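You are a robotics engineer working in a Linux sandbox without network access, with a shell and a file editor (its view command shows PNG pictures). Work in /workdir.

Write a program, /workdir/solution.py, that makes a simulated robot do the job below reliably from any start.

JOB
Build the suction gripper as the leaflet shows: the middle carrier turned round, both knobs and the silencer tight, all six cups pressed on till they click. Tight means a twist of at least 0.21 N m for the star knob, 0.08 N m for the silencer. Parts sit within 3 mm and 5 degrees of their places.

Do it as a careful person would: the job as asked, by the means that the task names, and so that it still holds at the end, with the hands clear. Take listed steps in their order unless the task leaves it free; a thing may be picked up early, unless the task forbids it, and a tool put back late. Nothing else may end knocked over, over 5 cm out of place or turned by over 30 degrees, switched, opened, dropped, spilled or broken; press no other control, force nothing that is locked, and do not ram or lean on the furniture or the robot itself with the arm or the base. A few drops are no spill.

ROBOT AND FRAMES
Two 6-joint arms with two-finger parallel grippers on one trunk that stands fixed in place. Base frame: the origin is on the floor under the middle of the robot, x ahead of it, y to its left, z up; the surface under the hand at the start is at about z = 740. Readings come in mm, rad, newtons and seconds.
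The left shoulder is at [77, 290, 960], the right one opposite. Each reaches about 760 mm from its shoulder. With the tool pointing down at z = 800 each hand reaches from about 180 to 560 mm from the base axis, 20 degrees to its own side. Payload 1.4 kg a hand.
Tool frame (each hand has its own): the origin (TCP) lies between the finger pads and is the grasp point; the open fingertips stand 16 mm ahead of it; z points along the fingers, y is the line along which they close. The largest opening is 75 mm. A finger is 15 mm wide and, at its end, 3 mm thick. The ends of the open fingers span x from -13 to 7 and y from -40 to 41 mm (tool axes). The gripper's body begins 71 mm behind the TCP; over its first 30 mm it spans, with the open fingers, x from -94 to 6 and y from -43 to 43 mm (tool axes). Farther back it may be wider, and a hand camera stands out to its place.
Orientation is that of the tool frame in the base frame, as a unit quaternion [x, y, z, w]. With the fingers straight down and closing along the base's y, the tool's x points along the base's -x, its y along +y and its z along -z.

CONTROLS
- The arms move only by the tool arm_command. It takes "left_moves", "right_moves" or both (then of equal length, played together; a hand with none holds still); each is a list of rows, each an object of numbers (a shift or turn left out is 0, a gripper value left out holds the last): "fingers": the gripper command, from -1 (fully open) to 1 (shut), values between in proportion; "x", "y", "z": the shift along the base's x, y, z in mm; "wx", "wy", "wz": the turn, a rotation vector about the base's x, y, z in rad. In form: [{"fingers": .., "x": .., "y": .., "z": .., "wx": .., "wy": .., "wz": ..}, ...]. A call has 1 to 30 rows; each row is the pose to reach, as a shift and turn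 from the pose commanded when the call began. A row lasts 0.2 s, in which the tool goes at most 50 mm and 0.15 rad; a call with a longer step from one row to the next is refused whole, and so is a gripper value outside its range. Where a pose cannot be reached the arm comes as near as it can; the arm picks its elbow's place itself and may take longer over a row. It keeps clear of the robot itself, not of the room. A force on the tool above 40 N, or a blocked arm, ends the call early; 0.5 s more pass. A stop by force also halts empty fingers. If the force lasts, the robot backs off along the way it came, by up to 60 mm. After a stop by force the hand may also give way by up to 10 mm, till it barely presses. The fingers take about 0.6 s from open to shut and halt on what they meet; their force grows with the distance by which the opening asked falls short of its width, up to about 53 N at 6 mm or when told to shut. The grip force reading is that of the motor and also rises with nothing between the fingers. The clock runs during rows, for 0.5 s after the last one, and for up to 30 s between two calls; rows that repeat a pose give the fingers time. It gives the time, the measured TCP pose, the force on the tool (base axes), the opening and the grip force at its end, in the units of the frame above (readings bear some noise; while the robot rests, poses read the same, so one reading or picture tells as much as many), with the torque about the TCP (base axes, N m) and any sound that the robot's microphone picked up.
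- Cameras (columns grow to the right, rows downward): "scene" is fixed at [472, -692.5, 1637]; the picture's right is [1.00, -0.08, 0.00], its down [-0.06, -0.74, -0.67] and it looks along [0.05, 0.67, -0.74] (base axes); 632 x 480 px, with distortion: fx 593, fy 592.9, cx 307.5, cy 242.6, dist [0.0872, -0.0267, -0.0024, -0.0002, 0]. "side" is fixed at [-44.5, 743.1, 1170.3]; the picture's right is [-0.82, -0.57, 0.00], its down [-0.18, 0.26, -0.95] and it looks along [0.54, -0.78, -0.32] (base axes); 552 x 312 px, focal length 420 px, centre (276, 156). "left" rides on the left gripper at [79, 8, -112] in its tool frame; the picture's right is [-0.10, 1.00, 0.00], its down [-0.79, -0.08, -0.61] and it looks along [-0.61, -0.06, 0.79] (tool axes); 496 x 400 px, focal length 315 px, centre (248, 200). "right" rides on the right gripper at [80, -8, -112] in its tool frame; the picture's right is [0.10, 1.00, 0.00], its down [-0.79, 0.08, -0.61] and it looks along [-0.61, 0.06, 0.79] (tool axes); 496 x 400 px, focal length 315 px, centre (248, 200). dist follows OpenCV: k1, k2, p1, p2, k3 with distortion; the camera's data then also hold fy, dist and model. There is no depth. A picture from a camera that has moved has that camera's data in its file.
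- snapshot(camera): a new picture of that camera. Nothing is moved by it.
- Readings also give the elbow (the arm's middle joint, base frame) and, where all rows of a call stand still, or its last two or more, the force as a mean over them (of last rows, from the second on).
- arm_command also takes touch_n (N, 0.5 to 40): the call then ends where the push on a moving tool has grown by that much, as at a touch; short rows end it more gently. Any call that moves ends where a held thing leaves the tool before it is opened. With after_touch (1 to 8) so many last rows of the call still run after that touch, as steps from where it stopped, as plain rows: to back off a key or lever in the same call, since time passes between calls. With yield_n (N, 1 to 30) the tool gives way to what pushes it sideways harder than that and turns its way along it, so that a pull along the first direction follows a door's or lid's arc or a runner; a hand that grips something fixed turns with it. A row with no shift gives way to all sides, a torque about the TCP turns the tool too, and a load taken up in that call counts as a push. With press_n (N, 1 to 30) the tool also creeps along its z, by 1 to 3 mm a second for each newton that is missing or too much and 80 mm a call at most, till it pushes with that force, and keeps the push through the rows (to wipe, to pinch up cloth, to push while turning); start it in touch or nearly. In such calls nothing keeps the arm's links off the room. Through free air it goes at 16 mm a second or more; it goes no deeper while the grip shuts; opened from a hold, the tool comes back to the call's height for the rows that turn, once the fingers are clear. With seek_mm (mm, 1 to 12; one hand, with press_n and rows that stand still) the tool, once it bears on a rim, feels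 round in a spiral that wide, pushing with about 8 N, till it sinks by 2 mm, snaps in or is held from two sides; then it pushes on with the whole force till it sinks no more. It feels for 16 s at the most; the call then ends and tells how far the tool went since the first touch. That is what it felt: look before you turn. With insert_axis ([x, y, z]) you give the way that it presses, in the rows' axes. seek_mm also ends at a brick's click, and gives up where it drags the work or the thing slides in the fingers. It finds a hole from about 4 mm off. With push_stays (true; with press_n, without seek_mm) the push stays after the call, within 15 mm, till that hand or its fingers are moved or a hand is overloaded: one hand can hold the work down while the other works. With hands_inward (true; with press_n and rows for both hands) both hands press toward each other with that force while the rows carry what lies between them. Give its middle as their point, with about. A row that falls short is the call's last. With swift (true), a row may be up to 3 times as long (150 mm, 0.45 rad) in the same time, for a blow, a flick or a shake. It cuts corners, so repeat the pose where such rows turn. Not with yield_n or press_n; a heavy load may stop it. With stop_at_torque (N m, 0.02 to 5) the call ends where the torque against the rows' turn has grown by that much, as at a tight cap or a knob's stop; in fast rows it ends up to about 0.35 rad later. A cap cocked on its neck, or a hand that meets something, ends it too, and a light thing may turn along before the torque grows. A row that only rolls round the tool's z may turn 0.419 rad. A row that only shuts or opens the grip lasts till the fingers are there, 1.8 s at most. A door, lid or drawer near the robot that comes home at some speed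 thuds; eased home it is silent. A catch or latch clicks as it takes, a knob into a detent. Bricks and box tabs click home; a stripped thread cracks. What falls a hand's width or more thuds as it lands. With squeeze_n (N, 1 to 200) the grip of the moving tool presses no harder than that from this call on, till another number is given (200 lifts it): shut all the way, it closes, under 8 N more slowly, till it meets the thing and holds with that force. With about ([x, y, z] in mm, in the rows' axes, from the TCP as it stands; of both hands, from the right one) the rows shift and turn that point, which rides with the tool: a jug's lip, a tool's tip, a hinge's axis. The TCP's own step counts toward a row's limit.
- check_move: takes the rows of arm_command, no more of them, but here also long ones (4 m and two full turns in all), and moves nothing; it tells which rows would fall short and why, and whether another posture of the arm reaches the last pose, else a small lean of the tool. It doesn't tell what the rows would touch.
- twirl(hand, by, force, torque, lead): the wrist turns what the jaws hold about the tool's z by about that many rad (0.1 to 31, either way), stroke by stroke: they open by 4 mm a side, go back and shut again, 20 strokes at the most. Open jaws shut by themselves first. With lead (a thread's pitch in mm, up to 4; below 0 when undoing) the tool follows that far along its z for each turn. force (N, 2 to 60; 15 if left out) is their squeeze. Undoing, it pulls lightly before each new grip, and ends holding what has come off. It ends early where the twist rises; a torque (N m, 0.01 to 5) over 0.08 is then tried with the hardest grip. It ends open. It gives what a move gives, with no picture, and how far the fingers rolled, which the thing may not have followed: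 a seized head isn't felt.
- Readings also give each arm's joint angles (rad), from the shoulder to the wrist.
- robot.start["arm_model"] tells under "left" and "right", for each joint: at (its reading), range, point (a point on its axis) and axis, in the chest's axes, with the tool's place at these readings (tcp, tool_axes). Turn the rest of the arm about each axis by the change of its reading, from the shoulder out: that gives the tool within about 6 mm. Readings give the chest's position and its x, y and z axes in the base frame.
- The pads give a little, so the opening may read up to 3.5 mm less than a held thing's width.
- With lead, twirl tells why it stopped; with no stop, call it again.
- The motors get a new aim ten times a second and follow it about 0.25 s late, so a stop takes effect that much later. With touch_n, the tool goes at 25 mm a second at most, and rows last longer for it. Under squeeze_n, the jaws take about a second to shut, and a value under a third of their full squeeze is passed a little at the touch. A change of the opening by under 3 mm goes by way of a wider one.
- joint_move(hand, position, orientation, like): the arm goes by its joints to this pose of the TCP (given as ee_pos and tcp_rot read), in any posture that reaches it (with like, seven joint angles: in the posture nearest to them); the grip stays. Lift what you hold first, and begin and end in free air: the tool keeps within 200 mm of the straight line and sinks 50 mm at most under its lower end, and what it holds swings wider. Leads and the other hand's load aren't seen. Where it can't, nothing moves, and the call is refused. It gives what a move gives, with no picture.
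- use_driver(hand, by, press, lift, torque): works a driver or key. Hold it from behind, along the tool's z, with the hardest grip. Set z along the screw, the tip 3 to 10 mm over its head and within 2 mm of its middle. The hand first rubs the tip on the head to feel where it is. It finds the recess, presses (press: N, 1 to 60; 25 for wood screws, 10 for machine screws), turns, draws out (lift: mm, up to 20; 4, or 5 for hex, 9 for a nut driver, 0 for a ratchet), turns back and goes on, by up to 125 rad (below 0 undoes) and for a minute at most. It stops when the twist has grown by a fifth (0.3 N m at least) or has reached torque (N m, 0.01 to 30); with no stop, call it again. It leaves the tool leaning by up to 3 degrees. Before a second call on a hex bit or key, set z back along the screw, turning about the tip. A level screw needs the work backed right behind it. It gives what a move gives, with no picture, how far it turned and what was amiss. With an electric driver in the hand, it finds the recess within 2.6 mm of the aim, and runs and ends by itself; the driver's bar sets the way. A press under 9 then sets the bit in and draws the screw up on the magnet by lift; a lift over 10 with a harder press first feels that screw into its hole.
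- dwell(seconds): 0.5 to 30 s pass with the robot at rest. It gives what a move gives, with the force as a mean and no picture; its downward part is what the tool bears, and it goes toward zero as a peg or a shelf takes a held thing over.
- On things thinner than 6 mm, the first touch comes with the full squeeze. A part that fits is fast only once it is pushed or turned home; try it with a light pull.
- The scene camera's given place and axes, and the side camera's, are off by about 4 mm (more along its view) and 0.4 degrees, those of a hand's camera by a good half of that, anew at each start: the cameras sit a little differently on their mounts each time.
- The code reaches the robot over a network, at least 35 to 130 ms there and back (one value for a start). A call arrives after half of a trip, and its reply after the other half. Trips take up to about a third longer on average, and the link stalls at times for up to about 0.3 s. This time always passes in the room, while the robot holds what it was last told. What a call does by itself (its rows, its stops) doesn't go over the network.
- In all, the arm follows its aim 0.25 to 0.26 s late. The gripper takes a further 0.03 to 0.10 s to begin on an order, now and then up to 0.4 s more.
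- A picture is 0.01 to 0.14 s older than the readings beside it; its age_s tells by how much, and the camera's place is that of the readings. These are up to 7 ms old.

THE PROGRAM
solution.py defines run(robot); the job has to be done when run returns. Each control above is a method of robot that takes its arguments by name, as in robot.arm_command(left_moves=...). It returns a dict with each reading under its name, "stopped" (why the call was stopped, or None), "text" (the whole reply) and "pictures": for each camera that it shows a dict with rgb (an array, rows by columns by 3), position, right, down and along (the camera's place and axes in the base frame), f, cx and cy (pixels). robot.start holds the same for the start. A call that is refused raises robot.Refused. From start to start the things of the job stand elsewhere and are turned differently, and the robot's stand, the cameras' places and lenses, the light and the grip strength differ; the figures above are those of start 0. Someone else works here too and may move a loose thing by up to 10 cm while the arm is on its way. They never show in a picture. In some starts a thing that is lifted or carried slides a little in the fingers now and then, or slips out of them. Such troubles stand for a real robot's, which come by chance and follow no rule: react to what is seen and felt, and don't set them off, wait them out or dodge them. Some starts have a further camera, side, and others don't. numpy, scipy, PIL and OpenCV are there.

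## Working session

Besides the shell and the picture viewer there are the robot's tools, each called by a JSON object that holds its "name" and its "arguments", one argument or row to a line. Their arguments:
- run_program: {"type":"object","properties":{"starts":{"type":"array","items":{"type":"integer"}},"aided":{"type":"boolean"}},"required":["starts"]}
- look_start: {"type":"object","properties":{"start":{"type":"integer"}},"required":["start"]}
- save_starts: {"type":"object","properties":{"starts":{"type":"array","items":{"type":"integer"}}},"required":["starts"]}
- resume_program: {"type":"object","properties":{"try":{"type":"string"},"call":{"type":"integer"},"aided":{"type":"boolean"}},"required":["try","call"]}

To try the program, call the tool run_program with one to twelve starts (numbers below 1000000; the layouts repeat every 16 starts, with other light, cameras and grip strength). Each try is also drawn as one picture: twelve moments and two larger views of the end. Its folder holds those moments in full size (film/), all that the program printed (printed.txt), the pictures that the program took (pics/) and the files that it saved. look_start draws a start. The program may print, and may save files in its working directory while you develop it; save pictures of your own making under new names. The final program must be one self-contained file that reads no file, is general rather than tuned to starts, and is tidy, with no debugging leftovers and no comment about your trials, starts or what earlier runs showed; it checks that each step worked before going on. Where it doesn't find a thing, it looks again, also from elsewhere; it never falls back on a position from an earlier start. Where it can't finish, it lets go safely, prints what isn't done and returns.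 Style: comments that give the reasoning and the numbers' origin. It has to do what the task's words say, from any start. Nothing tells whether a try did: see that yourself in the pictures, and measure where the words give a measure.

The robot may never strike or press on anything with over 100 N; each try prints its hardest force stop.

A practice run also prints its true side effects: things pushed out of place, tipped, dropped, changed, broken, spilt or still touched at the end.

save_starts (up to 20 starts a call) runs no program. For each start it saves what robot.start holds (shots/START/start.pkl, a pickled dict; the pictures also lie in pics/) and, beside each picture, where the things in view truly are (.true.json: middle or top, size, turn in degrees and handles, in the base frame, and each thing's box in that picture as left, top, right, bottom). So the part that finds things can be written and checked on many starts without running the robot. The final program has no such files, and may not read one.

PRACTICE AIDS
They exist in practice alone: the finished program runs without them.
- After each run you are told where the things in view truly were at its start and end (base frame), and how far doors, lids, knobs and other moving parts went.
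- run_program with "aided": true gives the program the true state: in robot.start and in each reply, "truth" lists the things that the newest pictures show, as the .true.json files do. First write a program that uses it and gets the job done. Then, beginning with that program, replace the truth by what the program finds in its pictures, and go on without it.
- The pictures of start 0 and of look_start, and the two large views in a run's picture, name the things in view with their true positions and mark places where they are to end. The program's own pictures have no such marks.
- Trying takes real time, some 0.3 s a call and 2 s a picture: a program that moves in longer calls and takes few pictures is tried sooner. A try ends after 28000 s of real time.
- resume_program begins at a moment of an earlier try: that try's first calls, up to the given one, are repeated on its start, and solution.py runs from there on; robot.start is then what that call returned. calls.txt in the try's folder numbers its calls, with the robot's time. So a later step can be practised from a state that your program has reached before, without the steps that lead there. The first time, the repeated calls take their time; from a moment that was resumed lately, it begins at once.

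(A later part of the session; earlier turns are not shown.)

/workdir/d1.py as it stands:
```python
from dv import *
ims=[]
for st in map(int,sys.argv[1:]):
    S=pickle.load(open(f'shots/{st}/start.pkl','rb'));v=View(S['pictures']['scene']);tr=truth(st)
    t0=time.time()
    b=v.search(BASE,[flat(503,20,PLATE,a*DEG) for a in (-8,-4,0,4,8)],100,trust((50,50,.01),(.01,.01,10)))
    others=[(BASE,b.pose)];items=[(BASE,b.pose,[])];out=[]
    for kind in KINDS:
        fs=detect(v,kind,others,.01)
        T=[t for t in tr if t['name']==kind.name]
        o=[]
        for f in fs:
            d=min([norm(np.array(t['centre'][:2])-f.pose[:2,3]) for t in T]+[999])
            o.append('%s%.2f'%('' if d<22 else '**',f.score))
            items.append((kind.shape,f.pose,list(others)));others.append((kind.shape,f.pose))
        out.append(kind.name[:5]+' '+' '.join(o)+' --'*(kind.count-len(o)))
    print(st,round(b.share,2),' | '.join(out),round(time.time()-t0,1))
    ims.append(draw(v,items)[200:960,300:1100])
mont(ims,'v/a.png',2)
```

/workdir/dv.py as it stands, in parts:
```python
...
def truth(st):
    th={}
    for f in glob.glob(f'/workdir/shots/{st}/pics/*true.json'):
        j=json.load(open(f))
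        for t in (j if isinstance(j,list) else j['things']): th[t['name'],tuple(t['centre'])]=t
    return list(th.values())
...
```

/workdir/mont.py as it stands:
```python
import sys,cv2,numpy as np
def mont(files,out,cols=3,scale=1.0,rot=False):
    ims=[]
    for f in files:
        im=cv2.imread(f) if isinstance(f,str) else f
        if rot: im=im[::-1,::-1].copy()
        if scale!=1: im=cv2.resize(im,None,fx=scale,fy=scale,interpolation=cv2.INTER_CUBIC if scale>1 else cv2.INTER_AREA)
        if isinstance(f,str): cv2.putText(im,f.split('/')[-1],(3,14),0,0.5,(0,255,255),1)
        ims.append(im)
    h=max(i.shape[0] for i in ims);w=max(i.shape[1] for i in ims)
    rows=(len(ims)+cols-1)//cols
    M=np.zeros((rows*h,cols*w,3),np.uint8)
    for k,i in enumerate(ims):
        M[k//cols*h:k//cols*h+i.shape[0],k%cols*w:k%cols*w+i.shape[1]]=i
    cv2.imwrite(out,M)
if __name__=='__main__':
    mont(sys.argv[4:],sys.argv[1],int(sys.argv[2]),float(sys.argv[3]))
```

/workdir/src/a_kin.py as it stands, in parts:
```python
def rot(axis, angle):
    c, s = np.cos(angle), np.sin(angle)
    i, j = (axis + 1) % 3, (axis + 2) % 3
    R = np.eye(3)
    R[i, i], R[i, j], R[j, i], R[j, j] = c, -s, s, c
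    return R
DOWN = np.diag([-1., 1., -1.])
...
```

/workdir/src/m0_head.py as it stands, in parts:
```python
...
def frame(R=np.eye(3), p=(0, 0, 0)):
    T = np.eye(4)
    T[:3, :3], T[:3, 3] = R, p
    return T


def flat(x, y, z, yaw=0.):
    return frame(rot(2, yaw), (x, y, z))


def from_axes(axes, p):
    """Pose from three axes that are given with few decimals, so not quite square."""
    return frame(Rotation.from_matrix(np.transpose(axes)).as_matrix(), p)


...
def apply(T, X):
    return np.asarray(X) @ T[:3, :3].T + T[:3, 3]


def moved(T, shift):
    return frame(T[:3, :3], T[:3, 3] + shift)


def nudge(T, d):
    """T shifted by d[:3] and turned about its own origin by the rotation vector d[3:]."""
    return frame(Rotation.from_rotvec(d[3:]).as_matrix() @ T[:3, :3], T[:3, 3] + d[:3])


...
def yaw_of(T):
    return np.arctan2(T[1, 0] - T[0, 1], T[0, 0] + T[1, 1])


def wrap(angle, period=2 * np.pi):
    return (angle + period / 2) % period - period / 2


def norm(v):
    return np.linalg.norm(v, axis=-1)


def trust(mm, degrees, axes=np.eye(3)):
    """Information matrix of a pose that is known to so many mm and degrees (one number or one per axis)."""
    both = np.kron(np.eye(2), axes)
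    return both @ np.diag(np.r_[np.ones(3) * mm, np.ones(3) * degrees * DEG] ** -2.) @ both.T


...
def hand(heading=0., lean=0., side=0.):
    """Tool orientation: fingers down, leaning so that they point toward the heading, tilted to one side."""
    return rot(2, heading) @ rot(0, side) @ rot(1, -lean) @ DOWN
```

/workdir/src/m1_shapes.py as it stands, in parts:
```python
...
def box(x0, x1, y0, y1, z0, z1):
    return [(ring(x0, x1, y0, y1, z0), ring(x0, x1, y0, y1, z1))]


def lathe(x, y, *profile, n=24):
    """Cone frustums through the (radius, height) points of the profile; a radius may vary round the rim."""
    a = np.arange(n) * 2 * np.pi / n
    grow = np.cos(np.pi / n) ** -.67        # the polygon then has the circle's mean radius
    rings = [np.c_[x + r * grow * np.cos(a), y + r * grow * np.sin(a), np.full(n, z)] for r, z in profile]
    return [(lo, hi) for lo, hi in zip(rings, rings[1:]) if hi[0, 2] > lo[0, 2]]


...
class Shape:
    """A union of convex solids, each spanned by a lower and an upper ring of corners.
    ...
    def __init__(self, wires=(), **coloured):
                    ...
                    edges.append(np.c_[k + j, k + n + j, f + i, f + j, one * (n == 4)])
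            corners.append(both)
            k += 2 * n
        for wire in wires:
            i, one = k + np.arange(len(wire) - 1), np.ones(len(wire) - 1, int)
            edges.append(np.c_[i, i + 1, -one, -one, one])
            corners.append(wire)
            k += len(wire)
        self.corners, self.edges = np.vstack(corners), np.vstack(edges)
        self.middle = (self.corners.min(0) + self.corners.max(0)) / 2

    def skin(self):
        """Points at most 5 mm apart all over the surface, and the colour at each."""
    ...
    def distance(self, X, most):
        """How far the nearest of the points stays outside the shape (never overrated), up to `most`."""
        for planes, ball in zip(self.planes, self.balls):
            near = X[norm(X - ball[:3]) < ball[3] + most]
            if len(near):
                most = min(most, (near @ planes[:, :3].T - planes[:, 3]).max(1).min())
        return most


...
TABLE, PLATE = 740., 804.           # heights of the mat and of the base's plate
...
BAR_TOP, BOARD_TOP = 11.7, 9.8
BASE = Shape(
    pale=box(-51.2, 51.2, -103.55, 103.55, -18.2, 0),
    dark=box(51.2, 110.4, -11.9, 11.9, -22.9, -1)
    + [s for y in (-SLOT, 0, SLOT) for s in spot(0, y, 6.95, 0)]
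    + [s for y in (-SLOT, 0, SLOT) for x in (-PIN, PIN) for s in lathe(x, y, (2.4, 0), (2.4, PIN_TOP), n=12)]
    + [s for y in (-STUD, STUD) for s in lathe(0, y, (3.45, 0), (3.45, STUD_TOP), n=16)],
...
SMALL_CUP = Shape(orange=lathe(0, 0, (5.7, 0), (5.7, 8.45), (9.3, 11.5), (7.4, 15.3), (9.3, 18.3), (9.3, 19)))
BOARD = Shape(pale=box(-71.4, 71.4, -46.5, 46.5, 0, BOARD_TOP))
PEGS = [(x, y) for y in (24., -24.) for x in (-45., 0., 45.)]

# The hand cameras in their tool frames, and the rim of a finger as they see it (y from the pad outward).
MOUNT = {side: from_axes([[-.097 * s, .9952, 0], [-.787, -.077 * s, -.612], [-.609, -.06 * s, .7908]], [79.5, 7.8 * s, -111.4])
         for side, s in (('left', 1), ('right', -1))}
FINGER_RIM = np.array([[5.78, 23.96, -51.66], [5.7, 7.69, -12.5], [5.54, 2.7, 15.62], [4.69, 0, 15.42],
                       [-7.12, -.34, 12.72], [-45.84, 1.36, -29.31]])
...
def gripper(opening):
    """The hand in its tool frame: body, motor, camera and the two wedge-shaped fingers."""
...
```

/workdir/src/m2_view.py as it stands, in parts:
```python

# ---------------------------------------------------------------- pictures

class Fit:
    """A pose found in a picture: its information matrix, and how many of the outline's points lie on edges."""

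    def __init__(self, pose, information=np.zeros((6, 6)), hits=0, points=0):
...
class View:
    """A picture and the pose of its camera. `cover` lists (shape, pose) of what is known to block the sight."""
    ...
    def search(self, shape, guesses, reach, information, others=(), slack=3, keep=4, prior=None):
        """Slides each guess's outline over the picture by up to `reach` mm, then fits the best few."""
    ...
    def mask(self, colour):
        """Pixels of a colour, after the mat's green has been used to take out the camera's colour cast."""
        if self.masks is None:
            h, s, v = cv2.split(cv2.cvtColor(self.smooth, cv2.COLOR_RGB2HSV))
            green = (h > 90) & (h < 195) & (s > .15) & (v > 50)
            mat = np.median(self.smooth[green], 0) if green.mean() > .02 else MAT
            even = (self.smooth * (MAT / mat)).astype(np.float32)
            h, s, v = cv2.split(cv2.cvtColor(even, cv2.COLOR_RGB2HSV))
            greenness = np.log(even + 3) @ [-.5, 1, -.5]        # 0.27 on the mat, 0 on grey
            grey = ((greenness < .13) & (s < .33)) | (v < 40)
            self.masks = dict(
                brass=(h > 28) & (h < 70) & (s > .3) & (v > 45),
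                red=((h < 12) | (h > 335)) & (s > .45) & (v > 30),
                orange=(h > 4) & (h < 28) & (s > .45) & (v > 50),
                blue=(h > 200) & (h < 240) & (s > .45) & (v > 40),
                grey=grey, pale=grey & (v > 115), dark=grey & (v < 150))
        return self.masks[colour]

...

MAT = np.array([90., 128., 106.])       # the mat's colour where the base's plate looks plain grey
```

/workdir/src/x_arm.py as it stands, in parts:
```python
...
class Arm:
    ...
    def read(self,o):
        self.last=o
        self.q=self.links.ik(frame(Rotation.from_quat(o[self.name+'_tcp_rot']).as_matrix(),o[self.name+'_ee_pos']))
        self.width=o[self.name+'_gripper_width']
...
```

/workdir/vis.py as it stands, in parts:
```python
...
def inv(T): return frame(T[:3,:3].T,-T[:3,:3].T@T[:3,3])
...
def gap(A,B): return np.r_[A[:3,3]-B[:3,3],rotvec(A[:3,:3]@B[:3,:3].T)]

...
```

View /workdir/v/a.png

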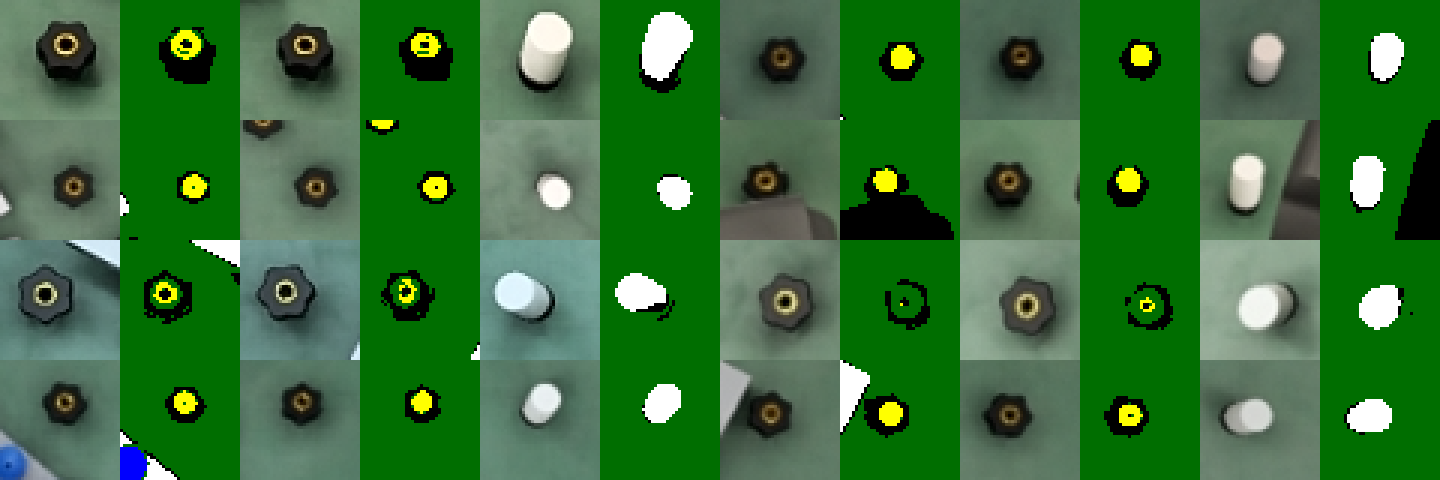

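```bash
cd /workdir; python3 - <<'E'
s=open('/workdir/src/m2_view.py').read()
s=s.replace("MAT = np.array([90., 128., 106.])       # the mat's colour where the base's plate looks plain grey\n","")
s=s.rstrip()+'\n'
s=s.replace("# ---------------------------------------------------------------- pictures\n","# ---------------------------------------------------------------- pictures\n\nMAT = np.array([96., 124., 105.])       # the mat's colour where the base's plate looks plain grey\n\n")
s=s.replace("# 0.27 on the mat, 0 on grey","# 0.21 on the mat, 0 on grey").replace("grey = ((greenness < .13) & (s < .33)) | (v < 40)","grey = ((greenness < .11) & (s < .3)) | (v < 55)")
s=s.replace("brass=(h > 28) & (h < 70) & (s > .3) & (v > 45)","brass=(h > 28) & (h < 70) & (s > .27) & (v > 55)")
open('/workdir/src/m2_view.py','w').write(s)
E
export OMP_NUM_THREADS=1 OPENBLAS_NUM_THREADS=1; python3 d1.py 0 1 2 3 4 5 6 7 & python3 d1.py 8 9 10 11 12 13 14 15; wait
```

```text
8 0.29 clamp 0.82 | cup c 0.77 0.71 0.69 | large 0.73 0.69 0.50 | small 0.69 0.68 0.68 | star  0.55 0.51 | silen 0.87 8.0
9 0.74 clamp 0.82 | cup c  -- -- -- | large 0.73 0.73 0.55 | small 0.88 0.84 0.71 | star  0.63 0.58 | silen 0.74 6.5
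10 0.79 clamp 0.82 | cup c 0.74 0.71 0.70 | large 0.85 0.82 0.80 | small 0.83 0.79 0.77 | star  0.57 0.52 | silen 0.65 9.9
11 0.78 clamp 0.66 | cup c 0.72 0.72 0.62 | large 0.76 0.71 0.66 | small 0.62 0.56 0.52 | star  0.51 0.46 | silen 0.41 8.0
12 0.7 clamp 0.63 | cup c 0.72 0.68 -- | large 0.83 0.74 0.64 | small 0.78 0.74 0.70 | star  0.63 0.62 | silen 0.69 5.4
13 0.78 clamp 0.83 | cup c 0.70 0.68 0.55 | large 0.84 0.81 0.72 | small 0.74 0.67 0.65 | star  0.64 0.59 | silen 0.79 8.3
14 0.78 clamp 0.75 | cup c 0.72 0.68 0.67 | large 0.73 0.73 0.60 | small 0.77 0.66 0.57 | star  0.67 0.63 | silen 0.71 10.8
15 0.8 clamp 0.75 | cup c 0.74 -- -- | large 0.77 0.72 0.71 | small 0.67 0.62 0.62 | star  0.61 0.57 | silen 0.68 9.5
0 0.9 clamp 0.76 | cup c 0.67 0.66 -- | large 0.87 0.85 0.82 | small 0.74 0.72 0.61 | star  0.65 0.65 | silen 0.82 10.4
1 0.8 clamp 0.87 | cup c 0.80 0.73 0.68 | large 0.85 0.82 0.78 | small 0.92 0.89 0.82 | star  0.60 0.59 | silen 0.85 11.4
2 0.64 clamp 0.82 | cup c 0.83 0.78 -- | large 0.74 0.72 0.69 | small 0.84 0.79 0.76 | star  0.67 0.60 | silen 0.80 6.8
3 0.72 clamp 0.84 | cup c 0.80 0.70 0.66 | large 0.72 0.57 0.49 | small 0.88 0.79 0.76 | star  0.58 0.53 | silen 0.77 5.7
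4 0.56 clamp 0.88 | cup c 0.74 0.74 0.65 | large 0.88 0.79 -- | small 0.64 -- -- | star  0.66 0.61 | silen 0.82 7.2
5 0.93 clamp 0.86 | cup c 0.74 0.71 0.68 | large 0.75 0.71 0.71 | small 0.57 0.57 0.52 | star  0.61 0.58 | silen 0.77 9.5
6 0.74 clamp 0.87 | cup c 0.75 0.74 0.68 | large 0.83 0.82 0.78 | small 0.95 0.83 0.74 | star  0.74 0.65 | silen 0.79 12.5
7 0.95 clamp 0.91 | cup c 0.79 0.70 0.69 | large 0.87 0.82 0.75 | small 0.79 0.66 0.65 | star  0.73 0.62 | silen 0.74 11.5
```

```bash
cd /workdir; cat > src/m4_arm.py <<'E'


# ---------------------------------------------------------------- arms

class Setback(Exception):
    """A step has not worked out. Whoever catches this looks again and has another go."""


class Linkage:
    """An arm's kinematics in closed form: swing, shoulder, elbow, wrist pitch, wrist tilt, roll.

    The angles count from an upright, straight arm; lengths and limits come from the robot's own model.
    """

    def __init__(self, start, side):
        model, used = start['arm_model'][side], [0, 1, 3, 4, 5, 6]      # the model's third joint is a dummy
        point = np.array(model['point'])[used] + start['chest position']
        axis = np.array(model['axis'])[used]
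        tool = from_axes(model['tool_axes'], np.add(model['tcp'], start['chest position']))
        wrist = point[4] + axis[4] * ((point[5] - point[4]) @ axis[4])
        self.foot = np.r_[point[0, :2], point[1, 2]]
        self.out = norm(point[1] - self.foot)
        self.upper, self.fore, self.drop = norm(np.diff(np.vstack([point[1:4], wrist]), axis=0))
        self.wrist = apply(inv(tool), wrist)
        self.home = self.ik(tool)
        sense = np.sign((self.jacobian(self.home)[3:].T * axis).sum(1))
        leeway = (np.array(model['range']) - np.array(model['at'])[:, None])[used]
        self.limits = np.sort(self.home[:, None] + sense[:, None] * leeway, axis=1).T

    def fk(self, q):
        pitch = np.cumsum(q[1:4])
        length = np.array([self.upper, self.fore, -self.drop])
        R = rot(2, q[0]) @ rot(1, pitch[2]) @ rot(0, q[4]) @ rot(2, q[5]) @ DOWN
        wrist = self.foot + rot(2, q[0]) @ [self.out + length @ np.sin(pitch), 0, length @ np.cos(pitch)]
        return frame(R, wrist - R @ self.wrist)

    def ik(self, T):
        """Joint angles with the elbow up; out of reach, the elbow comes out as 0."""
        x, y, z = apply(T, self.wrist) - self.foot
        swing = np.arctan2(y, x)
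        R = rot(2, -swing) @ T[:3, :3] @ DOWN
        pitch, tilt, roll = np.arctan2(R[0, 2], R[2, 2]), -np.arcsin(R[1, 2]), np.arctan2(R[1, 0], R[1, 1])
        r, h = np.hypot(x, y) - self.out + self.drop * np.sin(pitch), z + self.drop * np.cos(pitch)
        c = (r * r + h * h - self.upper ** 2 - self.fore ** 2) / (2 * self.upper * self.fore)
        elbow = np.arccos(min(max(c, -1), 1))
        shoulder = np.arctan2(r, h) - np.arctan2(self.fore * np.sin(elbow), self.upper + self.fore * np.cos(elbow))
        return np.array([swing, shoulder, elbow, pitch - shoulder - elbow, tilt, roll])

    def jacobian(self, q):
        T = self.fk(q)
        return np.array([gap(self.fk(q + d), T) for d in np.eye(6) * 1e-5]).T * 1e5


class Arm:
    """One arm with its camera. Poses are true ones, as far as the calibration knows; q is what the motors read."""
    # Measured on the robot: how far each joint trails its aim when it moves, and how hard it pulls (N mm per rad).
    FRICTION = np.array([3.5, 18, 11, 11, 8, 7]) * 1e-3
    STIFFNESS = np.array([80, 80, 80, 10, 10, 10]) * 1e3
    SLACK = np.array([.5, 1.5, .8, 1., 1.5, 3]) * 1e-3      # a joint is left alone for less: about 0.3 mm sideways

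    def __init__(self, robot, side):
        self.robot, self.side, self.links = robot, side, Linkage(robot.start, side)
        self.error = np.zeros(9)        # what the six joints' readings lack, and a shift of the whole arm
        self.sightings, self.mount = [], MOUNT[side]
        self.load, self.hold = None, None       # the thing in the fingers, and its pose in the tool frame
        self.parked = False
        self.read(robot.start)
        self.aim, self.bias = self.q, np.zeros(6)

    def read(self, reply):
        self.reply, self.opening = reply, reply[self.side + '_gripper_width']
        R = Rotation.from_quat(reply[self.side + '_tcp_rot']).as_matrix()
        self.q = self.links.ik(frame(R, reply[self.side + '_ee_pos']))

    def pose(self, q=None, error=None):
        error = self.error if error is None else error
        return moved(self.links.fk((self.q if q is None else q) + error[:6]), error[6:])

    def joints(self, T):
        return self.links.ik(moved(T, -self.error[6:])) - self.error[:6]

    def outward(self, point):
        """The heading from the shoulder to a point."""
        return np.arctan2(*(point - self.links.foot - self.error[6:])[1::-1])

    def strain(self, T):
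        """0 for an easy pose, growing as the elbow straightens or a joint nears its stop; infinite out of reach."""
        q = self.joints(T)
        elbow = min(q[2], q[2] + self.error[2])
        room = min((q - self.links.limits[0]).min(), (self.links.limits[1] - q).min()) - abs(self.error[5])
        if elbow < .25 or room < .04:
            return np.inf
        return 10 * max(0, .65 - elbow) + 10 * max(0, .2 - room)

    # -------- seeing

    def look(self):
        picture = self.robot.snapshot(camera=self.side)['pictures'][self.side]
        return View(picture, self.pose() @ self.mount, [(gripper(self.opening)[0], self.pose())])

    def find_mount(self):
        """Where the camera really sits, from the outline of the open fingers."""
        view = self.look()
        view.pose, view.cover = MOUNT[self.side], []
        fingers = Shape(wires=[(FINGER_RIM + [0, self.opening / 2, 0]) * [1, s, 1] for s in (-1, 1)])
        guesses = [frame(p=view.pose[:3, 2] * d) for d in (-5, -2.5, 0, 2.5, 5)]
        fit = view.search(fingers, guesses, 7., trust(3, .15), slack=1, prior=np.eye(4))
        note('mount', view, [(fingers, fit)], gap=gap(fit.pose, np.eye(4)))  #dev
        if fit.share > .4:
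            self.mount = inv(fit.pose) @ MOUNT[self.side]

    def learn(self, fit, true_pose):
        """Refits the arm's errors to all sightings of the base so far."""
        spread = np.linalg.inv(fit.information + trust(50, 20)) + np.linalg.inv(trust(.7, .25))     # the gears have play
        self.sightings.append((self.q, inv(self.pose()) @ fit.pose, np.linalg.cholesky(np.linalg.inv(spread)).T))
        # The joints' zeros are off by up to some degrees, but so that the hand is about right at the home pose.
        at_home = self.links.jacobian(self.links.home * [0, 1, 1, 1, 1, 1])[:3]

        def misses(error):
            seen = [weight @ gap(self.pose(q, error) @ seen, true_pose) for q, seen, weight in self.sightings]
            return np.concatenate(seen + [error[:6] / [.01, .02, .02, .07, .04, .04], (error[6:] + at_home @ error[:6]) / 12])

        for _ in range(4):
            miss = misses(self.error)
            J = np.array([misses(self.error + d) - miss for d in np.eye(9) * 1e-5]).T * 1e5
            self.error = self.error - np.linalg.lstsq(J, miss, rcond=None)[0]
        note('learn', side=self.side, error=self.error * np.r_[[1e3] * 6, 1, 1, 1], miss=(misses(self.error) ** 2).sum())  #dev

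    # -------- moving

    def play(self, aims, opening=None, **options):
        """Sends the joint aims, one row each, and more rows where a step would be too long for one."""
        rows = [self.aim]
        for aim in aims:
            step = gap(self.links.fk(aim), self.links.fk(rows[-1]))
            n = int(max(norm(step[:3]) / 45, norm(step[3:]) / .14)) + 1
            rows += list(np.linspace(rows[-1], aim, n + 1)[1:])
        self.parked = False
        for first in range(1, len(rows), 30):
            start = self.links.fk(self.aim)
            moves = [dict(zip(('x', 'y', 'z', 'wx', 'wy', 'wz'), gap(self.links.fk(q), start).tolist()))
                     for q in rows[first:first + 30]]
            if opening is not None:
                moves[0]['fingers'] = float(np.clip(1 - opening / 37.5, -1, 1))
            self.read(self.robot.arm_command(**{self.side + '_moves': moves}, **options))
            self.aim = self.q if self.reply['stopped'] else rows[first:first + 30][-1]
            note('play', side=self.side, aim=self.aim, q=self.q, bias=self.bias, quiet=True)  #dev
            if self.reply['stopped']:
                return False
        return True

    def follow(self, path, rest=1, free=True, **options):
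        """Goes through the joint angles of the path, each joint aimed ahead by as much as it trails."""
        at, aims = self.q, []
        aim = np.clip(self.aim, at + self.bias - self.FRICTION, at + self.bias + self.FRICTION)
        for q in path:
            moves = abs(q - at) > self.SLACK
            aim = np.where(moves, q + self.bias + self.FRICTION * np.sign(q - at), aim)
            at = np.where(moves, q, at)
            aims.append(aim)
        if not self.play(aims + [aim] * rest, **options):
            raise Setback('the %s arm was stopped: %s' % (self.side, self.reply['stopped']))
        note('follow', side=self.side, at=at, q=self.q, free=free, n=len(path), path=np.array(path), quiet=True)  #dev
        if free:
            self.bias = np.clip(self.bias + .5 * (at - self.q), -2 * self.FRICTION - .01, 2 * self.FRICTION + .01)

    def line(self, T, step, start=None):
        """Joint angles along the straight way to T, up to `step` mm apart and closer toward the ends."""
        start = self.pose() if start is None else start
        way = gap(T, start)
        return [self.joints(nudge(start, s * way)) for s in eased(max(norm(way[:3]), 300 * norm(way[3:])) / step)]

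    def go(self, T, step=10., within=None, **options):
        """Straight to T; with `within`, mends its place till it is so near (mm sideways; thrice that in height)."""
        self.follow(self.line(T, step), **options)
        for _ in range(4 if within else 0):
            miss = gap(T, self.pose())
            if norm(miss[:3] * [1, 1, 1 / 3]) < within:
                break
            self.follow([self.joints(T)], rest=0)

    def fingers(self, opening, **options):
        self.play([self.aim] * 3, opening, **options)


def eased(steps):
    """Shares of a way, from just after 0 to 1, that start and end at half the mean speed."""
    s = np.linspace(0, 1, int(1.3 * steps) + 2)[1:]
    return .5 * s + .25 * (1 - np.cos(np.pi * s))
E
cat > src/m5_bench.py <<'E'


# ---------------------------------------------------------------- the bench, and ways to take a thing from it

PADS = np.array([0, 0, 8.])     # the middle of the finger pads in the tool frame
HOVER = 70.                     # how far back from a grasp the hand first stops to look


def backed(T, distance):
    return moved(T, -distance * T[:3, 2])


class Thing:
    def __init__(self, kind, pose):
        self.kind, self.shape, self.pose = kind, kind.shape, pose
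        self.state = 'loose'    # or 'held', or 'mounted'


class Grasp:
    """The tool's pose in a part's frame: while the fingers close, and once the part has settled against the pads."""

    def __init__(self, kind, heading, lean, side=0., along=0.):
        self.heading, self.lean, self.plain = heading, lean, side == 0 and along == 0
        self.closing, self.holding = (frame(R, np.array([along, 0, kind.grip]) - R @ PADS)
                                      for R in (hand(heading, lean, side), hand(heading, lean)))
        # A lean near 20 degrees sets the wedge-shaped fingers upright and keeps the camera high.
        self.cost = ((lean / DEG - 20) / 20) ** 2 + (side / DEG / 7) ** 2 + abs(along) / 8


def grasps(kind):
    headings = np.arange(0, 360, 15 if kind.round else 180) * DEG
    leans = np.arange(-20, 50, 5) * DEG
    sides = np.array([0, -10, 10] if kind.round else [0, -7, 7, -14, 14, -21, 21, -28, 28]) * DEG
    alongs = {BARS: [0, -25, 25, -50, 50, -75, 75], CARRIERS: [0, -12, 12]}.get(kind, [0])
    return sorted((Grasp(kind, *way) for way in itertools.product(headings, leans, sides, alongs)), key=lambda g: g.cost)


class Bench:
    """What stands where, and how much room that leaves the hand."""

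    def __init__(self):
        self.base, self.things = None, []

    def solids(self, but=None):
        return [(BASE, self.base)] + [(t.shape, t.pose) for t in self.things if t is not but and t.state != 'held']

    def points(self, but=None):
        solids = self.solids(but) + [(BOARD_PIECE, t.pose) for t in self.things if t.state == 'loose' and t.pose[2, 3] > TABLE + 6]
        return np.vstack([apply(T, shape.skin()[0]) for shape, T in solids])

    @staticmethod
    def room(T, opening, points, most, load=None, hold=None):
        """The least distance, up to `most`, from the hand and its load to the points and, fingers apart, the mat."""
        hull = gripper(opening)[1]
        most = min(most, apply(T, hull.corners[hull.corners[:, 2] < -20])[:, 2].min() - TABLE)
        near = apply(inv(T), points[norm(points - T[:3, 3]) < 220])
        most = hull.distance(near, most)
        return load.shape.distance(apply(inv(hold), near), most) if load else most

    def crowding(self, T, kind, points, upright=False):
        """The cost of a grasp pose's nearness to other things, on the way in too; infinite under 2 mm."""
        way_in = [moved(T, UP * d) if upright else backed(T, d) for d in (0, 15, 35, HOVER)]
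        room = 12.
        for U in way_in:
            room = self.room(U, kind.width + 14, points, room)
            if room < 2:
                return np.inf
        return (12 - room) ** 2 / 12

    def way(self, arm, T):
        """Joint angles that take the arm to T: up, over and down, no higher than is needed for 20 mm of room."""
        points, here = self.points(), arm.pose()
        for level in (0, 860, 890, 920, 950, 980):
            rise, fall = (self.raised(arm, U, level) for U in (here, T))
            a, b = arm.joints(rise), arm.joints(fall)
            over = [a + s * (b - a) for s in eased(max(abs(b - a) / [.08, .08, .1, .13, .13, .14]))]
            poses = [arm.pose(q) for q in np.linspace(a, b, 3 * len(over))]
            low = min(U[2, 3] for U in poses) < TABLE + 60
            if not low and all(self.room(U, arm.opening, points, 20, arm.load, arm.hold) >= 20 for U in poses):
                break
        return ((arm.line(rise, 30) if rise is not here else []) + over
                + (arm.line(T, 25, fall) if fall is not T else []))

    @staticmethod
    def raised(arm, T, level):
        """T lifted to the level, and drawn in toward the shoulder as far as the arm's reach demands."""
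        if level < T[2, 3] + 5:
            return T
        inward = -rot(2, arm.outward(T[:3, 3]))[:, 0]
        lifted = (moved(T, UP * (level - T[2, 3]) + inward * d) for d in range(0, 200, 10))
        return next((U for U in lifted if arm.strain(U) < np.inf), T)
E
python3 - <<'E'
s=open('/workdir/src/m1_shapes.py').read()
s=s.replace('''BOARD = Shape(pale=box(-71.4, 71.4, -46.5, 46.5, 0, BOARD_TOP))
PEGS = [(x, y) for y in (24., -24.) for x in (-45., 0., 45.)]
''','''BOARD_PIECE = Shape(unseen=lathe(0, 0, (34, -BOARD_TOP), (34, 0)))      # the part of the peg board under one cup
''')
s=s.replace("self.corners, self.edges = np.vstack(corners), np.vstack(edges)","self.corners, self.edges = np.vstack(corners), np.vstack(edges)")
open('/workdir/src/m1_shapes.py','w').write(s)
E
cat > p2.py <<'E'
from dv import *
class R: pass
note=lambda *a,**k:None
def layout(st):
    r=R();r.start=pickle.load(open(f'shots/{st}/start.pkl','rb'));arms=[Arm(r,s) for s in('left','right')]
    b=Bench();b.base=flat(502,28,PLATE)
    for t in truth(st):
        for k in KINDS:
            if t['name']==k.name and not any(norm(u.pose[:2,3]-t['centre'][:2])<5 for u in b.things): b.things.append(Thing(k,flat(*t['centre'][:2],k.level,t['yaw']*DEG)))
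    return arms,b
if __name__=='__main__':
  G={k:grasps(k) for k in KINDS}
  for st in map(int,sys.argv[1:]):
    arms,b=layout(st);t0=time.time();print('layout',st)
    for t in sorted(b.things,key=lambda t:t.kind.name):
        if 'suction' in t.kind.name: continue
        pts=b.points(t);best=(np.inf,)
        for g in G[t.kind]:
            if g.cost>best[0]: break
            for a in arms:
                T=t.pose@g.closing;c=g.cost+a.strain(T)
                if c<best[0]: c+=a.strain(backed(T,HOVER))+a.strain(moved(T,UP*20))
                if c<best[0]: c+=b.crowding(T,t.kind,pts)
                if c<best[0]: best=(c,a.side,round(wrap(g.heading+yaw_of(t.pose))/DEG),round(g.lean/DEG),round(np.arcsin(g.closing[2,1])/DEG),(g.closing@[0,0,8,1])[0].round(),round(b.room(T,t.kind.width+14,pts,20),1))
        print('  ',t.kind.name,t.pose[:2,3],round(yaw_of(t.pose)/DEG),round(best[0],1),*best[1:])
    print('  time',time.time()-t0)
E
export OMP_NUM_THREADS=1 OPENBLAS_NUM_THREADS=1; python3 p2.py 0 1 2 3 4 5 6 7 > /tmp/a & python3 p2.py 8 9 10 11 12 13 14 15 >/tmp/b; wait; cat /tmp/a /tmp/b | awk '/layout/||/time/||/inf/{print;next} {n=NF; if ($(n-6)>2.5) print}'
```

```text
layout 0
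   cup carrier [486. 157.] 10 10.9 left 10 -5 -14 12.0 5.2
  time 2.4209418296813965
layout 1
   star knob [581. -54.] -127 7.7 right -7 20 10 0.0 5.9
  time 1.8472418785095215
layout 2
  time 0.33235645294189453
layout 3
   clamp bar [610. 219.] -93 4.0 left -93 20 14 0.0 20
   cup carrier [488. 165.] -2 4.3 left -2 15 -14 0.0 10.4
  time 0.7663238048553467
layout 4
   star knob [600. -73.] -69 3.2 right 6 25 10 0.0 10.0
  time 0.7912070751190186
layout 5
   clamp bar [633. 197.] -91 5.8 left -91 25 14 0.0 20
  time 0.4642953872680664
layout 6
   star knob [612. -65.] -104 2.7 right 16 35 10 0.0 11.1
  time 0.5849547386169434
layout 7
   clamp bar [614. 232.] -87 4.0 left -87 20 14 0.0 20
  time 0.43103814125061035
layout 8
  time 0.2665848731994629
layout 9
   clamp bar [666. 213.] -78 8.3 left -78 45 14 0.0 12.8
  time 0.5099232196807861
layout 10
   clamp bar [643. 167.] -76 4.1 left -76 45 7 0.0 15.2
   star knob [581. -74.] -62 2.8 right -32 20 10 0.0 9.6
  time 0.8507611751556396
layout 11
  time 0.18575239181518555
layout 12
   clamp bar [619. 300.] -90 4.0 left -90 20 14 0.0 20
  time 0.20799684524536133
layout 13
   star knob [610. -39.] -121 5.8 right 29 35 10 0.0 5.8
  time 0.6660397052764893
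layout 14
   clamp bar [603. 265.] -90 3.2 left -90 20 7 0.0 11.2
   cup carrier [447. 166.] 38 3.3 left 38 5 -7 12.0 10.2
  time 0.8486137390136719
layout 15
   cup carrier [508. 160.] -2 6.9 left -2 10 -14 0.0 6.4
  time 1.3311216831207275
```

```bash
cd /workdir; cat > src/m6_plan.py <<'E'


# ---------------------------------------------------------------- places in the assembly, and plans to fill them

class Slot:
    """A part's place in the base's frame. `rise`: how far above it the part first meets its pin, stud or stem."""

    def __init__(self, name, kind, pose, rise, twist=None):
        self.name, self.kind, self.pose, self.rise, self.twist = name, kind, pose, rise, twist
        self.thing = None


def leaflet_slots():
    """The leaflet's steps in their order. The tall stems point to the ejector, but for the middle carrier's."""
    rows = [('right', -SLOT, 1), ('middle', 0, -1), ('left', SLOT, 1)]
    on_bar = CARRIER_TOP + BAR_TOP
    return (
        [Slot(name + ' carrier', CARRIERS, flat(0, y, 0, 0 if way > 0 else np.pi), PIN_TOP) for name, y, way in rows]
        + [Slot('clamp bar', BARS, flat(0, 0, CARRIER_TOP, np.pi / 2), STUD_TOP - CARRIER_TOP)]
        + [Slot(name + ' knob', KNOBS, flat(0, y, on_bar), STUD_TOP - on_bar, .21) for name, y in (('right', -STUD), ('left', STUD))]
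        + [Slot('silencer', SILENCERS, flat(NIPPLE, 0, -1), NIPPLE_TOP + 1, .08)]
        + [Slot(name + ' large cup', LARGE_CUPS, flat(-way * STEM, y, 25.6), 7.4) for name, y, way in rows[::-1]]
        + [Slot(name + ' small cup', SMALL_CUPS, flat(way * STEM, y, 43.5), 7.2) for name, y, way in rows[::-1]])


def turned(T, point, angle):
    """T turned about the vertical through the point."""
    return flat(*point, angle) @ moved(T, -point)


def heading_of(T):
    return np.arctan2(-T[0, 1], T[1, 1])


class Planner:
    """Chooses arm, grasp and, where no one grasp serves both ends, a free spot on the mat to change the grip."""

    def __init__(self, bench, arms):
        self.bench, self.arms, self.grasps = bench, arms, {kind: grasps(kind) for kind in KINDS}

    def on_mat(self, arm, T, kind, points, limit=np.inf):
        """The cost of taking or leaving a part with the tool at T."""
        cost = arm.strain(T)
        if cost < limit:
            cost += (arm.strain(backed(T, HOVER)) + arm.strain(moved(T, UP * 25))) / 2
        return cost + self.bench.crowding(T, kind, points) if cost < limit and points is not None else cost

    def sweep(self, arm, T, axis, kind, points):
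        """How far the hand can turn about a screw's axis from T, clockwise (below 0) and back."""
        ends = []
        for way in (-1, 1):
            angle = 0.
            while abs(angle) < 89 * DEG:
                U = turned(T, axis, angle + way * 5 * DEG)
                if arm.strain(U) > 3.5 or self.bench.room(U, kind.width + 14, points, 6) < 6:
                    break
                angle += way * 5 * DEG
            ends.append(angle)
        return ends

    def ending(self, arm, slot, hold, points):
        """The cost of fitting a part that is held so, and the part's best pose in the base's frame."""
        base, kind = self.bench.base, slot.kind
        axis = apply(base, slot.pose[:3, 3])
        if kind.round:
            straight = arm.outward(axis) - heading_of(base @ slot.pose @ inv(hold))
            turns = [(straight + a * DEG, abs(a) / 20) for a in (0, -20, 20, -40, 40)]
        else:
            turns = [(a, 0) for a in np.arange(0, 6, kind.period)]
        best = np.inf, None
        for turn, cost in turns:
            goal = slot.pose @ flat(0, 0, 0, turn)
            T = base @ goal @ inv(hold)
            cost += arm.strain(T) + arm.strain(moved(T, UP * (slot.rise + 12)))
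            if cost < best[0]:
                cost += self.bench.crowding(T, kind, points, upright=True)
            if cost < best[0] and slot.twist:
                stroke = np.ptp(self.sweep(arm, T, axis, kind, points))
                cost += 5 / stroke if stroke > 25 * DEG else np.inf
            if cost < best[0]:
                best = cost, goal
        return best

    def plan(self, slot, things):
        """(arm, thing, grasp, spot): the spot is where to put the thing down first, or None."""
        kind, known = slot.kind, {}
        points = self.bench.points()

        def ending(arm, grasp):
            key = (arm, grasp.lean) if kind.round else (arm, grasp.lean, grasp.heading, grasp.along)
            if key not in known:
                known[key] = self.ending(arm, slot, inv(grasp.holding), points)[0]
            return known[key]

        direct, takings = (DETOUR + 8, None), []
        for thing in things:
            around, easiest = self.bench.points(thing), np.inf
            for grasp, arm in itertools.product(self.grasps[kind], self.arms):
                if grasp.cost > max(easiest + 4, direct[0]):
                    break
                limit = max(easiest + 4, direct[0] - ending(arm, grasp)) - grasp.cost
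                cost = grasp.cost + self.on_mat(arm, thing.pose @ grasp.closing, kind, around, limit)
                if cost < limit + grasp.cost:
                    easiest = min(easiest, cost)
                    takings.append((cost, arm, thing, grasp))
                    if cost + ending(arm, grasp) < direct[0]:
                        direct = cost + ending(arm, grasp), (arm, thing, grasp, None)
        takings.sort(key=lambda t: t[0])
        finals = sorted(((g.cost + ending(arm, g), arm, g) for g in self.grasps[kind] for arm in self.arms
                         if g.plain and not (kind.round and g.heading)), key=lambda f: f[0])[:6]
        note('plan', direct=direct[0], take=takings and takings[0][0], final=finals[0][0])  #dev
        if not takings or finals[0][0] == np.inf:
            return None
        if direct[1] and direct[0] < takings[0][0] + finals[0][0] + DETOUR:
            return direct[1]
        return self.relay(kind, takings[:8], finals) or direct[1]

    def relay(self, kind, takings, finals):
        """The first leg of the cheapest way over a free spot, from which a final grasp can take the thing."""
        offers = []
        for x, y in itertools.product(range(330, 500, 40), range(-360, 401, 40)):
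            for yaw in [0] if kind.round else np.arange(0, kind.period - .01, 15 * DEG):
                def facing(arm, grasp):
                    return flat(x, y, TABLE, arm.outward(np.array([x, y, 0])) - grasp.heading if kind.round else yaw)

                leaving = min(((cost + self.on_mat(arm, facing(arm, g) @ g.holding, kind, None)
                                + norm(thing.pose[:2, 3] - (x, y)) / 200, arm, thing, g)
                               for cost, arm, thing, g in takings), key=lambda o: o[0])
                if leaving[0] < np.inf:
                    final = min(((cost + self.on_mat(arm, facing(arm, g) @ flat(0, 0, 0, turn) @ g.holding, kind, None), arm, g, turn)
                                 for cost, arm, g in finals for turn in np.arange(0, 6, 7 if kind.round else kind.period)),
                                key=lambda o: o[0])
                    offers.append((leaving[0] + final[0], leaving[1:], facing(leaving[1], leaving[3]),
                                   facing(final[1], final[2]) @ flat(0, 0, 0, final[3]) @ final[2].holding))
        points = {thing: self.bench.points(thing) for _, _, thing, _ in takings}
        for cost, (arm, thing, grasp), spot, retake in sorted(offers, key=lambda o: o[0]):
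            if (cost < np.inf and kind.shape.distance(apply(inv(spot), points[thing]), 25) >= 25
                    and all(self.bench.crowding(T, kind, points[thing]) < 1 for T in (spot @ grasp.holding, retake))):
                return arm, thing, grasp, spot
        return None


DETOUR = 6.     # what putting a thing down and taking it again counts, in the units of the grasps' costs
E
sed -i 's/self.heading, self.lean, self.plain = heading, lean, side == 0 and along == 0/self.heading, self.lean, self.along, self.plain = heading, lean, along, side == 0 and along == 0/' src/m5_bench.py
cat > p3.py <<'E'
import dv
from p2 import *
dv.note=lambda *a,**k:None
for st in map(int,sys.argv[1:]):
    arms,b=layout(st);P=Planner(b,arms);print('layout',st)
    for slot in leaflet_slots():
        out=[];t0=time.time()
        for leg in range(3):
            p=P.plan(slot,[t for t in b.things if t.kind is slot.kind and t.state=='loose'])
            if not p: out.append('NONE');break
            a,t,g,spot=p
            out.append('%s h%d l%d s%d a%d'%(a.side[0],wrap(g.heading+yaw_of(t.pose))/DEG,round(g.lean/DEG),round(np.arcsin(g.closing[2,1])/DEG),g.along))
            if spot is None:
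                c,goal=P.ending(a,slot,inv(g.holding),b.points(t));T=b.base@goal@inv(inv(g.holding))
                out.append('end %.1f h%d'%(c,heading_of(T)/DEG))
                if slot.twist: out.append(str(np.array(P.sweep(a,T,(b.base@goal)[:3,3],slot.kind,b.points(t)))/DEG))
                t.pose=b.base@goal;t.state='mounted';break
            t.pose=spot;out.append('-> %d %d %d'%(*spot[:2,3],yaw_of(spot)/DEG))
        print('  ',slot.name,'|',' '.join(out),'| %.0fs'%(time.time()-t0))
E
export OMP_NUM_THREADS=1 OPENBLAS_NUM_THREADS=1; python3 p3.py 0 > /tmp/a & python3 p3.py 9 >/tmp/b; wait; cat /tmp/a /tmp/b
```

```text
layout 0
   right carrier | l h-22 l25 s0 a0 end 7.2 h0 | 6s
   middle carrier | l h17 l20 s0 a0 -> 410 320 90 l h-90 l20 s0 a0 end 7.0 h0 | 17s
   left carrier | l h9 l-5 s-14 a12 -> 450 200 0 l h0 l20 s0 a0 end 7.0 h0 | 13s
   clamp bar | l h-83 l25 s0 a-25 end 0.7 h-90 | 1s
   right knob | r h-39 l20 s0 a0 end 4.4 h48 [-30.  70.] | 20s
   left knob | r h58 l45 s0 a0 end 5.5 h43 [-15.  50.] | 11s
   silencer | r h-21 l40 s0 a0 end 8.2 h31 [-25.  25.] | 2s
   left large cup | r h-47 l25 s0 a0 end 0.2 h43 | 22s
   middle large cup | r h-47 l40 s0 a0 end 0.2 h34 | 11s
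   right large cup | r h-47 l20 s0 a0 end 0.0 h34 | 4s
   left small cup | l h-47 l35 s0 a0 end 0.0 h-24 | 14s
   middle small cup | r h42 l20 s0 a0 end 0.0 h39 | 6s
   right small cup | r h-2 l30 s0 a0 end 0.0 h30 | 3s
layout 9
   right carrier | l h-35 l25 s0 a0 end 7.1 h0 | 5s
   middle carrier | l h0 l20 s0 a0 -> 410 280 90 l h-90 l20 s0 a0 end 7.0 h0 | 16s
   left carrier | l h26 l20 s0 a0 end 7.0 h0 | 2s
   clamp bar | l h-78 l35 s14 a-25 end 1.6 h-90 | 4s
   right knob | r h-27 l20 s0 a0 end 4.4 h48 [-30.  70.] | 14s
   left knob | r h75 l45 s10 a0 end 5.5 h43 [-15.  50.] | 10s
   silencer | r h-20 l40 s0 a0 end 8.2 h31 [-25.  25.] | 4s
   left large cup | r h15 l25 s0 a0 end 0.2 h43 | 27s
   middle large cup | r h15 l40 s0 a0 end 0.3 h34 | 17s
   right large cup | r h104 l20 s0 a0 end 0.0 h34 | 5s
   left small cup | l h-74 l35 s0 a0 end 0.0 h-24 | 15s
   middle small cup | r h15 l20 s0 a0 end 0.0 h39 | 9s
   right small cup | r h-29 l30 s0 a0 end 0.0 h30 | 5s
```

```bash
cd /workdir; python3 - <<'E'
s=open('/workdir/src/m6_plan.py').read()
a=s.index("class Planner:")
s=s[:a]+'''def cheapest(offers, surcharge):
    """The best (cost, choice) of the offers. The surcharge is slow to work out, so it is asked only while it can matter."""
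    best = np.inf, None
    for cost, choice in sorted(offers, key=lambda offer: offer[0]):
        if cost >= best[0]:
            break
        cost += surcharge(*choice)
        if cost < best[0]:
            best = cost, choice
    return best


class Planner:
    """Chooses arm, grasp and, where no one grasp serves both ends, a free spot on the mat to change the grip."""
    DETOUR = 6.     # what putting a thing down and taking it again counts, in the units of the grasps' costs

    def __init__(self, bench, arms):
        self.bench, self.arms, self.grasps = bench, arms, {kind: grasps(kind) for kind in KINDS}

    @staticmethod
    def reaching(arm, T):
        """The cost of taking or leaving a part with the tool at T, as far as the arm's reach goes."""
        cost = arm.strain(T)
        return cost if cost == np.inf else cost + (arm.strain(backed(T, HOVER)) + arm.strain(moved(T, UP * 25))) / 2

    def sweep(self, arm, T, axis, kind, points):
        """How far the hand can turn about a screw's axis from T, clockwise (below 0) and back."""
        ends = []
        for step in (-5 * DEG, 5 * DEG):
            angle = 0.
            while abs(angle) < 89 * DEG:
                U = turned(T, axis, angle + step)
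                if arm.strain(U) > 3.5 or self.bench.room(U, kind.width + 14, points, 6) < 6:
                    break
                angle += step
            ends.append(angle)
        return ends

    def ending(self, arm, slot, hold, points):
        """The cost of fitting a part that is held so, and the part's best pose in the base's frame."""
        base, kind = self.bench.base, slot.kind
        axis = apply(base, slot.pose[:3, 3])
        points = points[points[:, 2] > axis[2] + 1.5]       # the fingers stay above what the part sits on
        if kind.round:
            straight = arm.outward(axis) - heading_of(base @ slot.pose @ inv(hold))
            turns = [(straight + a * DEG, abs(a) / 20) for a in (0, -20, 20, -40, 40)]
        else:
            turns = [(a, 0) for a in np.arange(0, 6, kind.period)]
        offers = []
        for turn, cost in turns:
            goal = slot.pose @ flat(0, 0, 0, turn)
            T = base @ goal @ inv(hold)
            offers.append((cost + arm.strain(T) + arm.strain(moved(T, UP * (slot.rise + 12))), (goal, T)))
        cost, choice = cheapest(offers, lambda goal, T: self.bench.crowding(T, kind, points, upright=True))
        if choice and slot.twist:
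            stroke = np.ptp(self.sweep(arm, choice[1], axis, kind, points))
            cost += 5 / stroke if stroke > 25 * DEG else np.inf
        return cost, choice and choice[0]

    def plan(self, slot, things):
        """(arm, thing, grasp, spot) or None. A spot is where the thing has to be put down first."""
        kind, endings = slot.kind, {}
        points = {thing: self.bench.points(thing) for thing in things + [None]}

        def ending(arm, grasp):
            key = (arm, grasp.lean) if kind.round else (arm, grasp.lean, grasp.heading, grasp.along)
            if key not in endings:
                endings[key] = self.ending(arm, slot, inv(grasp.holding), points[None])[0]
            return endings[key]

        def crowding(arm, thing, grasp):
            return self.bench.crowding(thing.pose @ grasp.closing, kind, points[thing])

        offers = [(grasp.cost + self.reaching(arm, thing.pose @ grasp.closing), (arm, thing, grasp))
                  for arm, thing, grasp in itertools.product(self.arms, things, self.grasps[kind])]
        offers = [offer for offer in offers if offer[0] < np.inf]
        direct = cheapest([(cost + ending(way[0], way[2]), way) for cost, way in offers], crowding)
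        takings = [cheapest([offer for offer in offers if offer[1][0] is arm], crowding) for arm in self.arms]
        finals = sorted(((g.cost + ending(arm, g), (arm, g)) for g in self.grasps[kind] for arm in self.arms
                         if g.plain and not (kind.round and g.heading)), key=lambda offer: offer[0])[:6]
        note('plan', direct=direct[0], take=[t[0] for t in takings], final=finals[0][0])  #dev
        relay = None
        if direct[0] > min(cost for cost, _ in takings) + finals[0][0] + self.DETOUR:
            relay = self.relay(kind, [taking for taking in takings if taking[1]], finals, points)
        return relay or (direct[1] and direct[1] + (None,))

    def relay(self, kind, takings, finals, points):
        """The first leg of the cheapest way over a free spot, from which a final grasp can take the thing."""
        def lying(arm, grasp, x, y, yaw):
            return flat(x, y, TABLE, arm.outward(np.array([x, y, 0])) - grasp.heading if kind.round else yaw)

        def crowding(arm, thing, grasp, spot, retake):
            return (20 * (30 - kind.shape.distance(apply(inv(spot), points[thing]), 30))
                    + sum(self.bench.crowding(T, kind, points[thing]) for T in (spot @ grasp.holding, retake)))

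        offers = []
        yaws = [0] if kind.round else np.arange(0, kind.period - .01, 15 * DEG)
        for x, y, yaw in itertools.product(range(330, 500, 40), range(-360, 401, 40), yaws):
            for cost, (arm, thing, grasp) in takings:
                spot = lying(arm, grasp, x, y, yaw)
                cost += self.reaching(arm, spot @ grasp.holding) + norm(thing.pose[:2, 3] - (x, y)) / 200
                for more, (other, final) in finals if cost < np.inf else ():
                    for turn in (0, np.pi) if kind is BARS else (0,):
                        retake = lying(other, final, x, y, yaw + turn) @ final.holding
                        offers.append((cost + more + self.reaching(other, retake), (arm, thing, grasp, spot, retake)))
        choice = cheapest(offers, crowding)[1]
        return choice and choice[:4]
'''
open('/workdir/src/m6_plan.py','w').write(s)
s=open('/workdir/src/m1_shapes.py').read()
a=s.index('        for planes, ball in zip(self.planes, self.balls):');b=s.index('        return most')
s=s[:a]+'''        X = X[(abs(X - self.middle) < self.half + most).all(1)]
        for (lo, hi), planes, ball in zip(self.solids, self.planes, self.balls):
            near = X[((X - ball[:3]) ** 2) @ np.ones(3) < (ball[3] + most) ** 2]
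            if len(near):
                most = min(most, (planes[:len(lo) + 2, :3] @ near.T - planes[:len(lo) + 2, 3:]).max(0).min())
'''+s[b:]
s=s.replace("self.middle = (self.corners.min(0) + self.corners.max(0)) / 2","self.half = np.ptp(self.corners, axis=0) / 2\n        self.middle = self.corners.min(0) + self.half")
open('/workdir/src/m1_shapes.py','w').write(s)
s=open('/workdir/src/m5_bench.py').read()
s=s.replace("near = apply(inv(T), points[norm(points - T[:3, 3]) < 220])","near = apply(inv(T), points)")
s=s.replace("np.arange(0, 360, 15 if kind.round else 180)","np.arange(0, 360, 20 if kind.round else 180)")
open('/workdir/src/m5_bench.py','w').write(s)
E
export OMP_NUM_THREADS=1 OPENBLAS_NUM_THREADS=1; python3 p3.py 0 > /tmp/a & python3 p3.py 9 >/tmp/b; wait; cat /tmp/a /tmp/b
```

```text
layout 0
   right carrier | l h-22 l30 s0 a0 end 0.9 h0 | 1s
   middle carrier | l h17 l20 s0 a0 -> 410 320 90 l h-90 l20 s0 a0 end 0.0 h0 | 3s
   left carrier | l h9 l10 s-21 a0 end 1.8 h0 | 1s
   clamp bar | l h-83 l30 s0 a0 end 0.0 h-90 | 1s
   right knob | r h-39 l20 s0 a0 end 1.6 h28 [-10.  90.] | 1s
   left knob | r h73 l45 s0 a0 end 2.9 h43 [-15.  50.] | 1s
   silencer | r h-21 l40 s0 a0 end 8.3 h31 [-25.  25.] | 0s
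   left large cup | r h-51 l30 s0 a0 end 0.0 h43 | 5s
   middle large cup | r h88 l35 s0 a0 end 0.0 h34 | 4s
   right large cup | r h-51 l15 s0 a0 end 0.0 h34 | 2s
   left small cup | l h-31 l35 s0 a0 end 0.0 h-24 | 5s
   middle small cup | r h88 l30 s0 a0 end 0.0 h39 | 4s
   right small cup | r h88 l30 s0 a0 end 0.0 h30 | 2s
layout 9
   right carrier | l h-35 l30 s0 a0 end 0.9 h0 | 1s
   middle carrier | l h0 l20 s0 a0 -> 410 280 90 l h-90 l20 s0 a0 end 0.0 h0 | 6s
   left carrier | l h26 l25 s0 a0 end 1.0 h0 | 0s
   clamp bar | l h-78 l45 s14 a0 end 0.0 h-90 | 1s
   right knob | r h-17 l20 s0 a0 end 1.6 h28 [-10.  90.] | 1s
   left knob | r h64 l40 s10 a0 end 3.6 h43 [-10.  40.] | 1s
   silencer | r h-5 l40 s0 a0 end 8.2 h31 [-25.  25.] | 0s
   left large cup | r h20 l30 s0 a0 end 0.0 h43 | 6s
   middle large cup | r h60 l35 s0 a0 end 0.0 h34 | 3s
   right large cup | r h-79 l15 s0 a0 end 0.0 h34 | 2s
   left small cup | l h-59 l35 s0 a0 end 0.0 h-24 | 7s
   middle small cup | r h60 l30 s0 a0 end 0.0 h39 | 5s
   right small cup | r h60 l30 s0 a0 end 0.0 h30 | 2s
```

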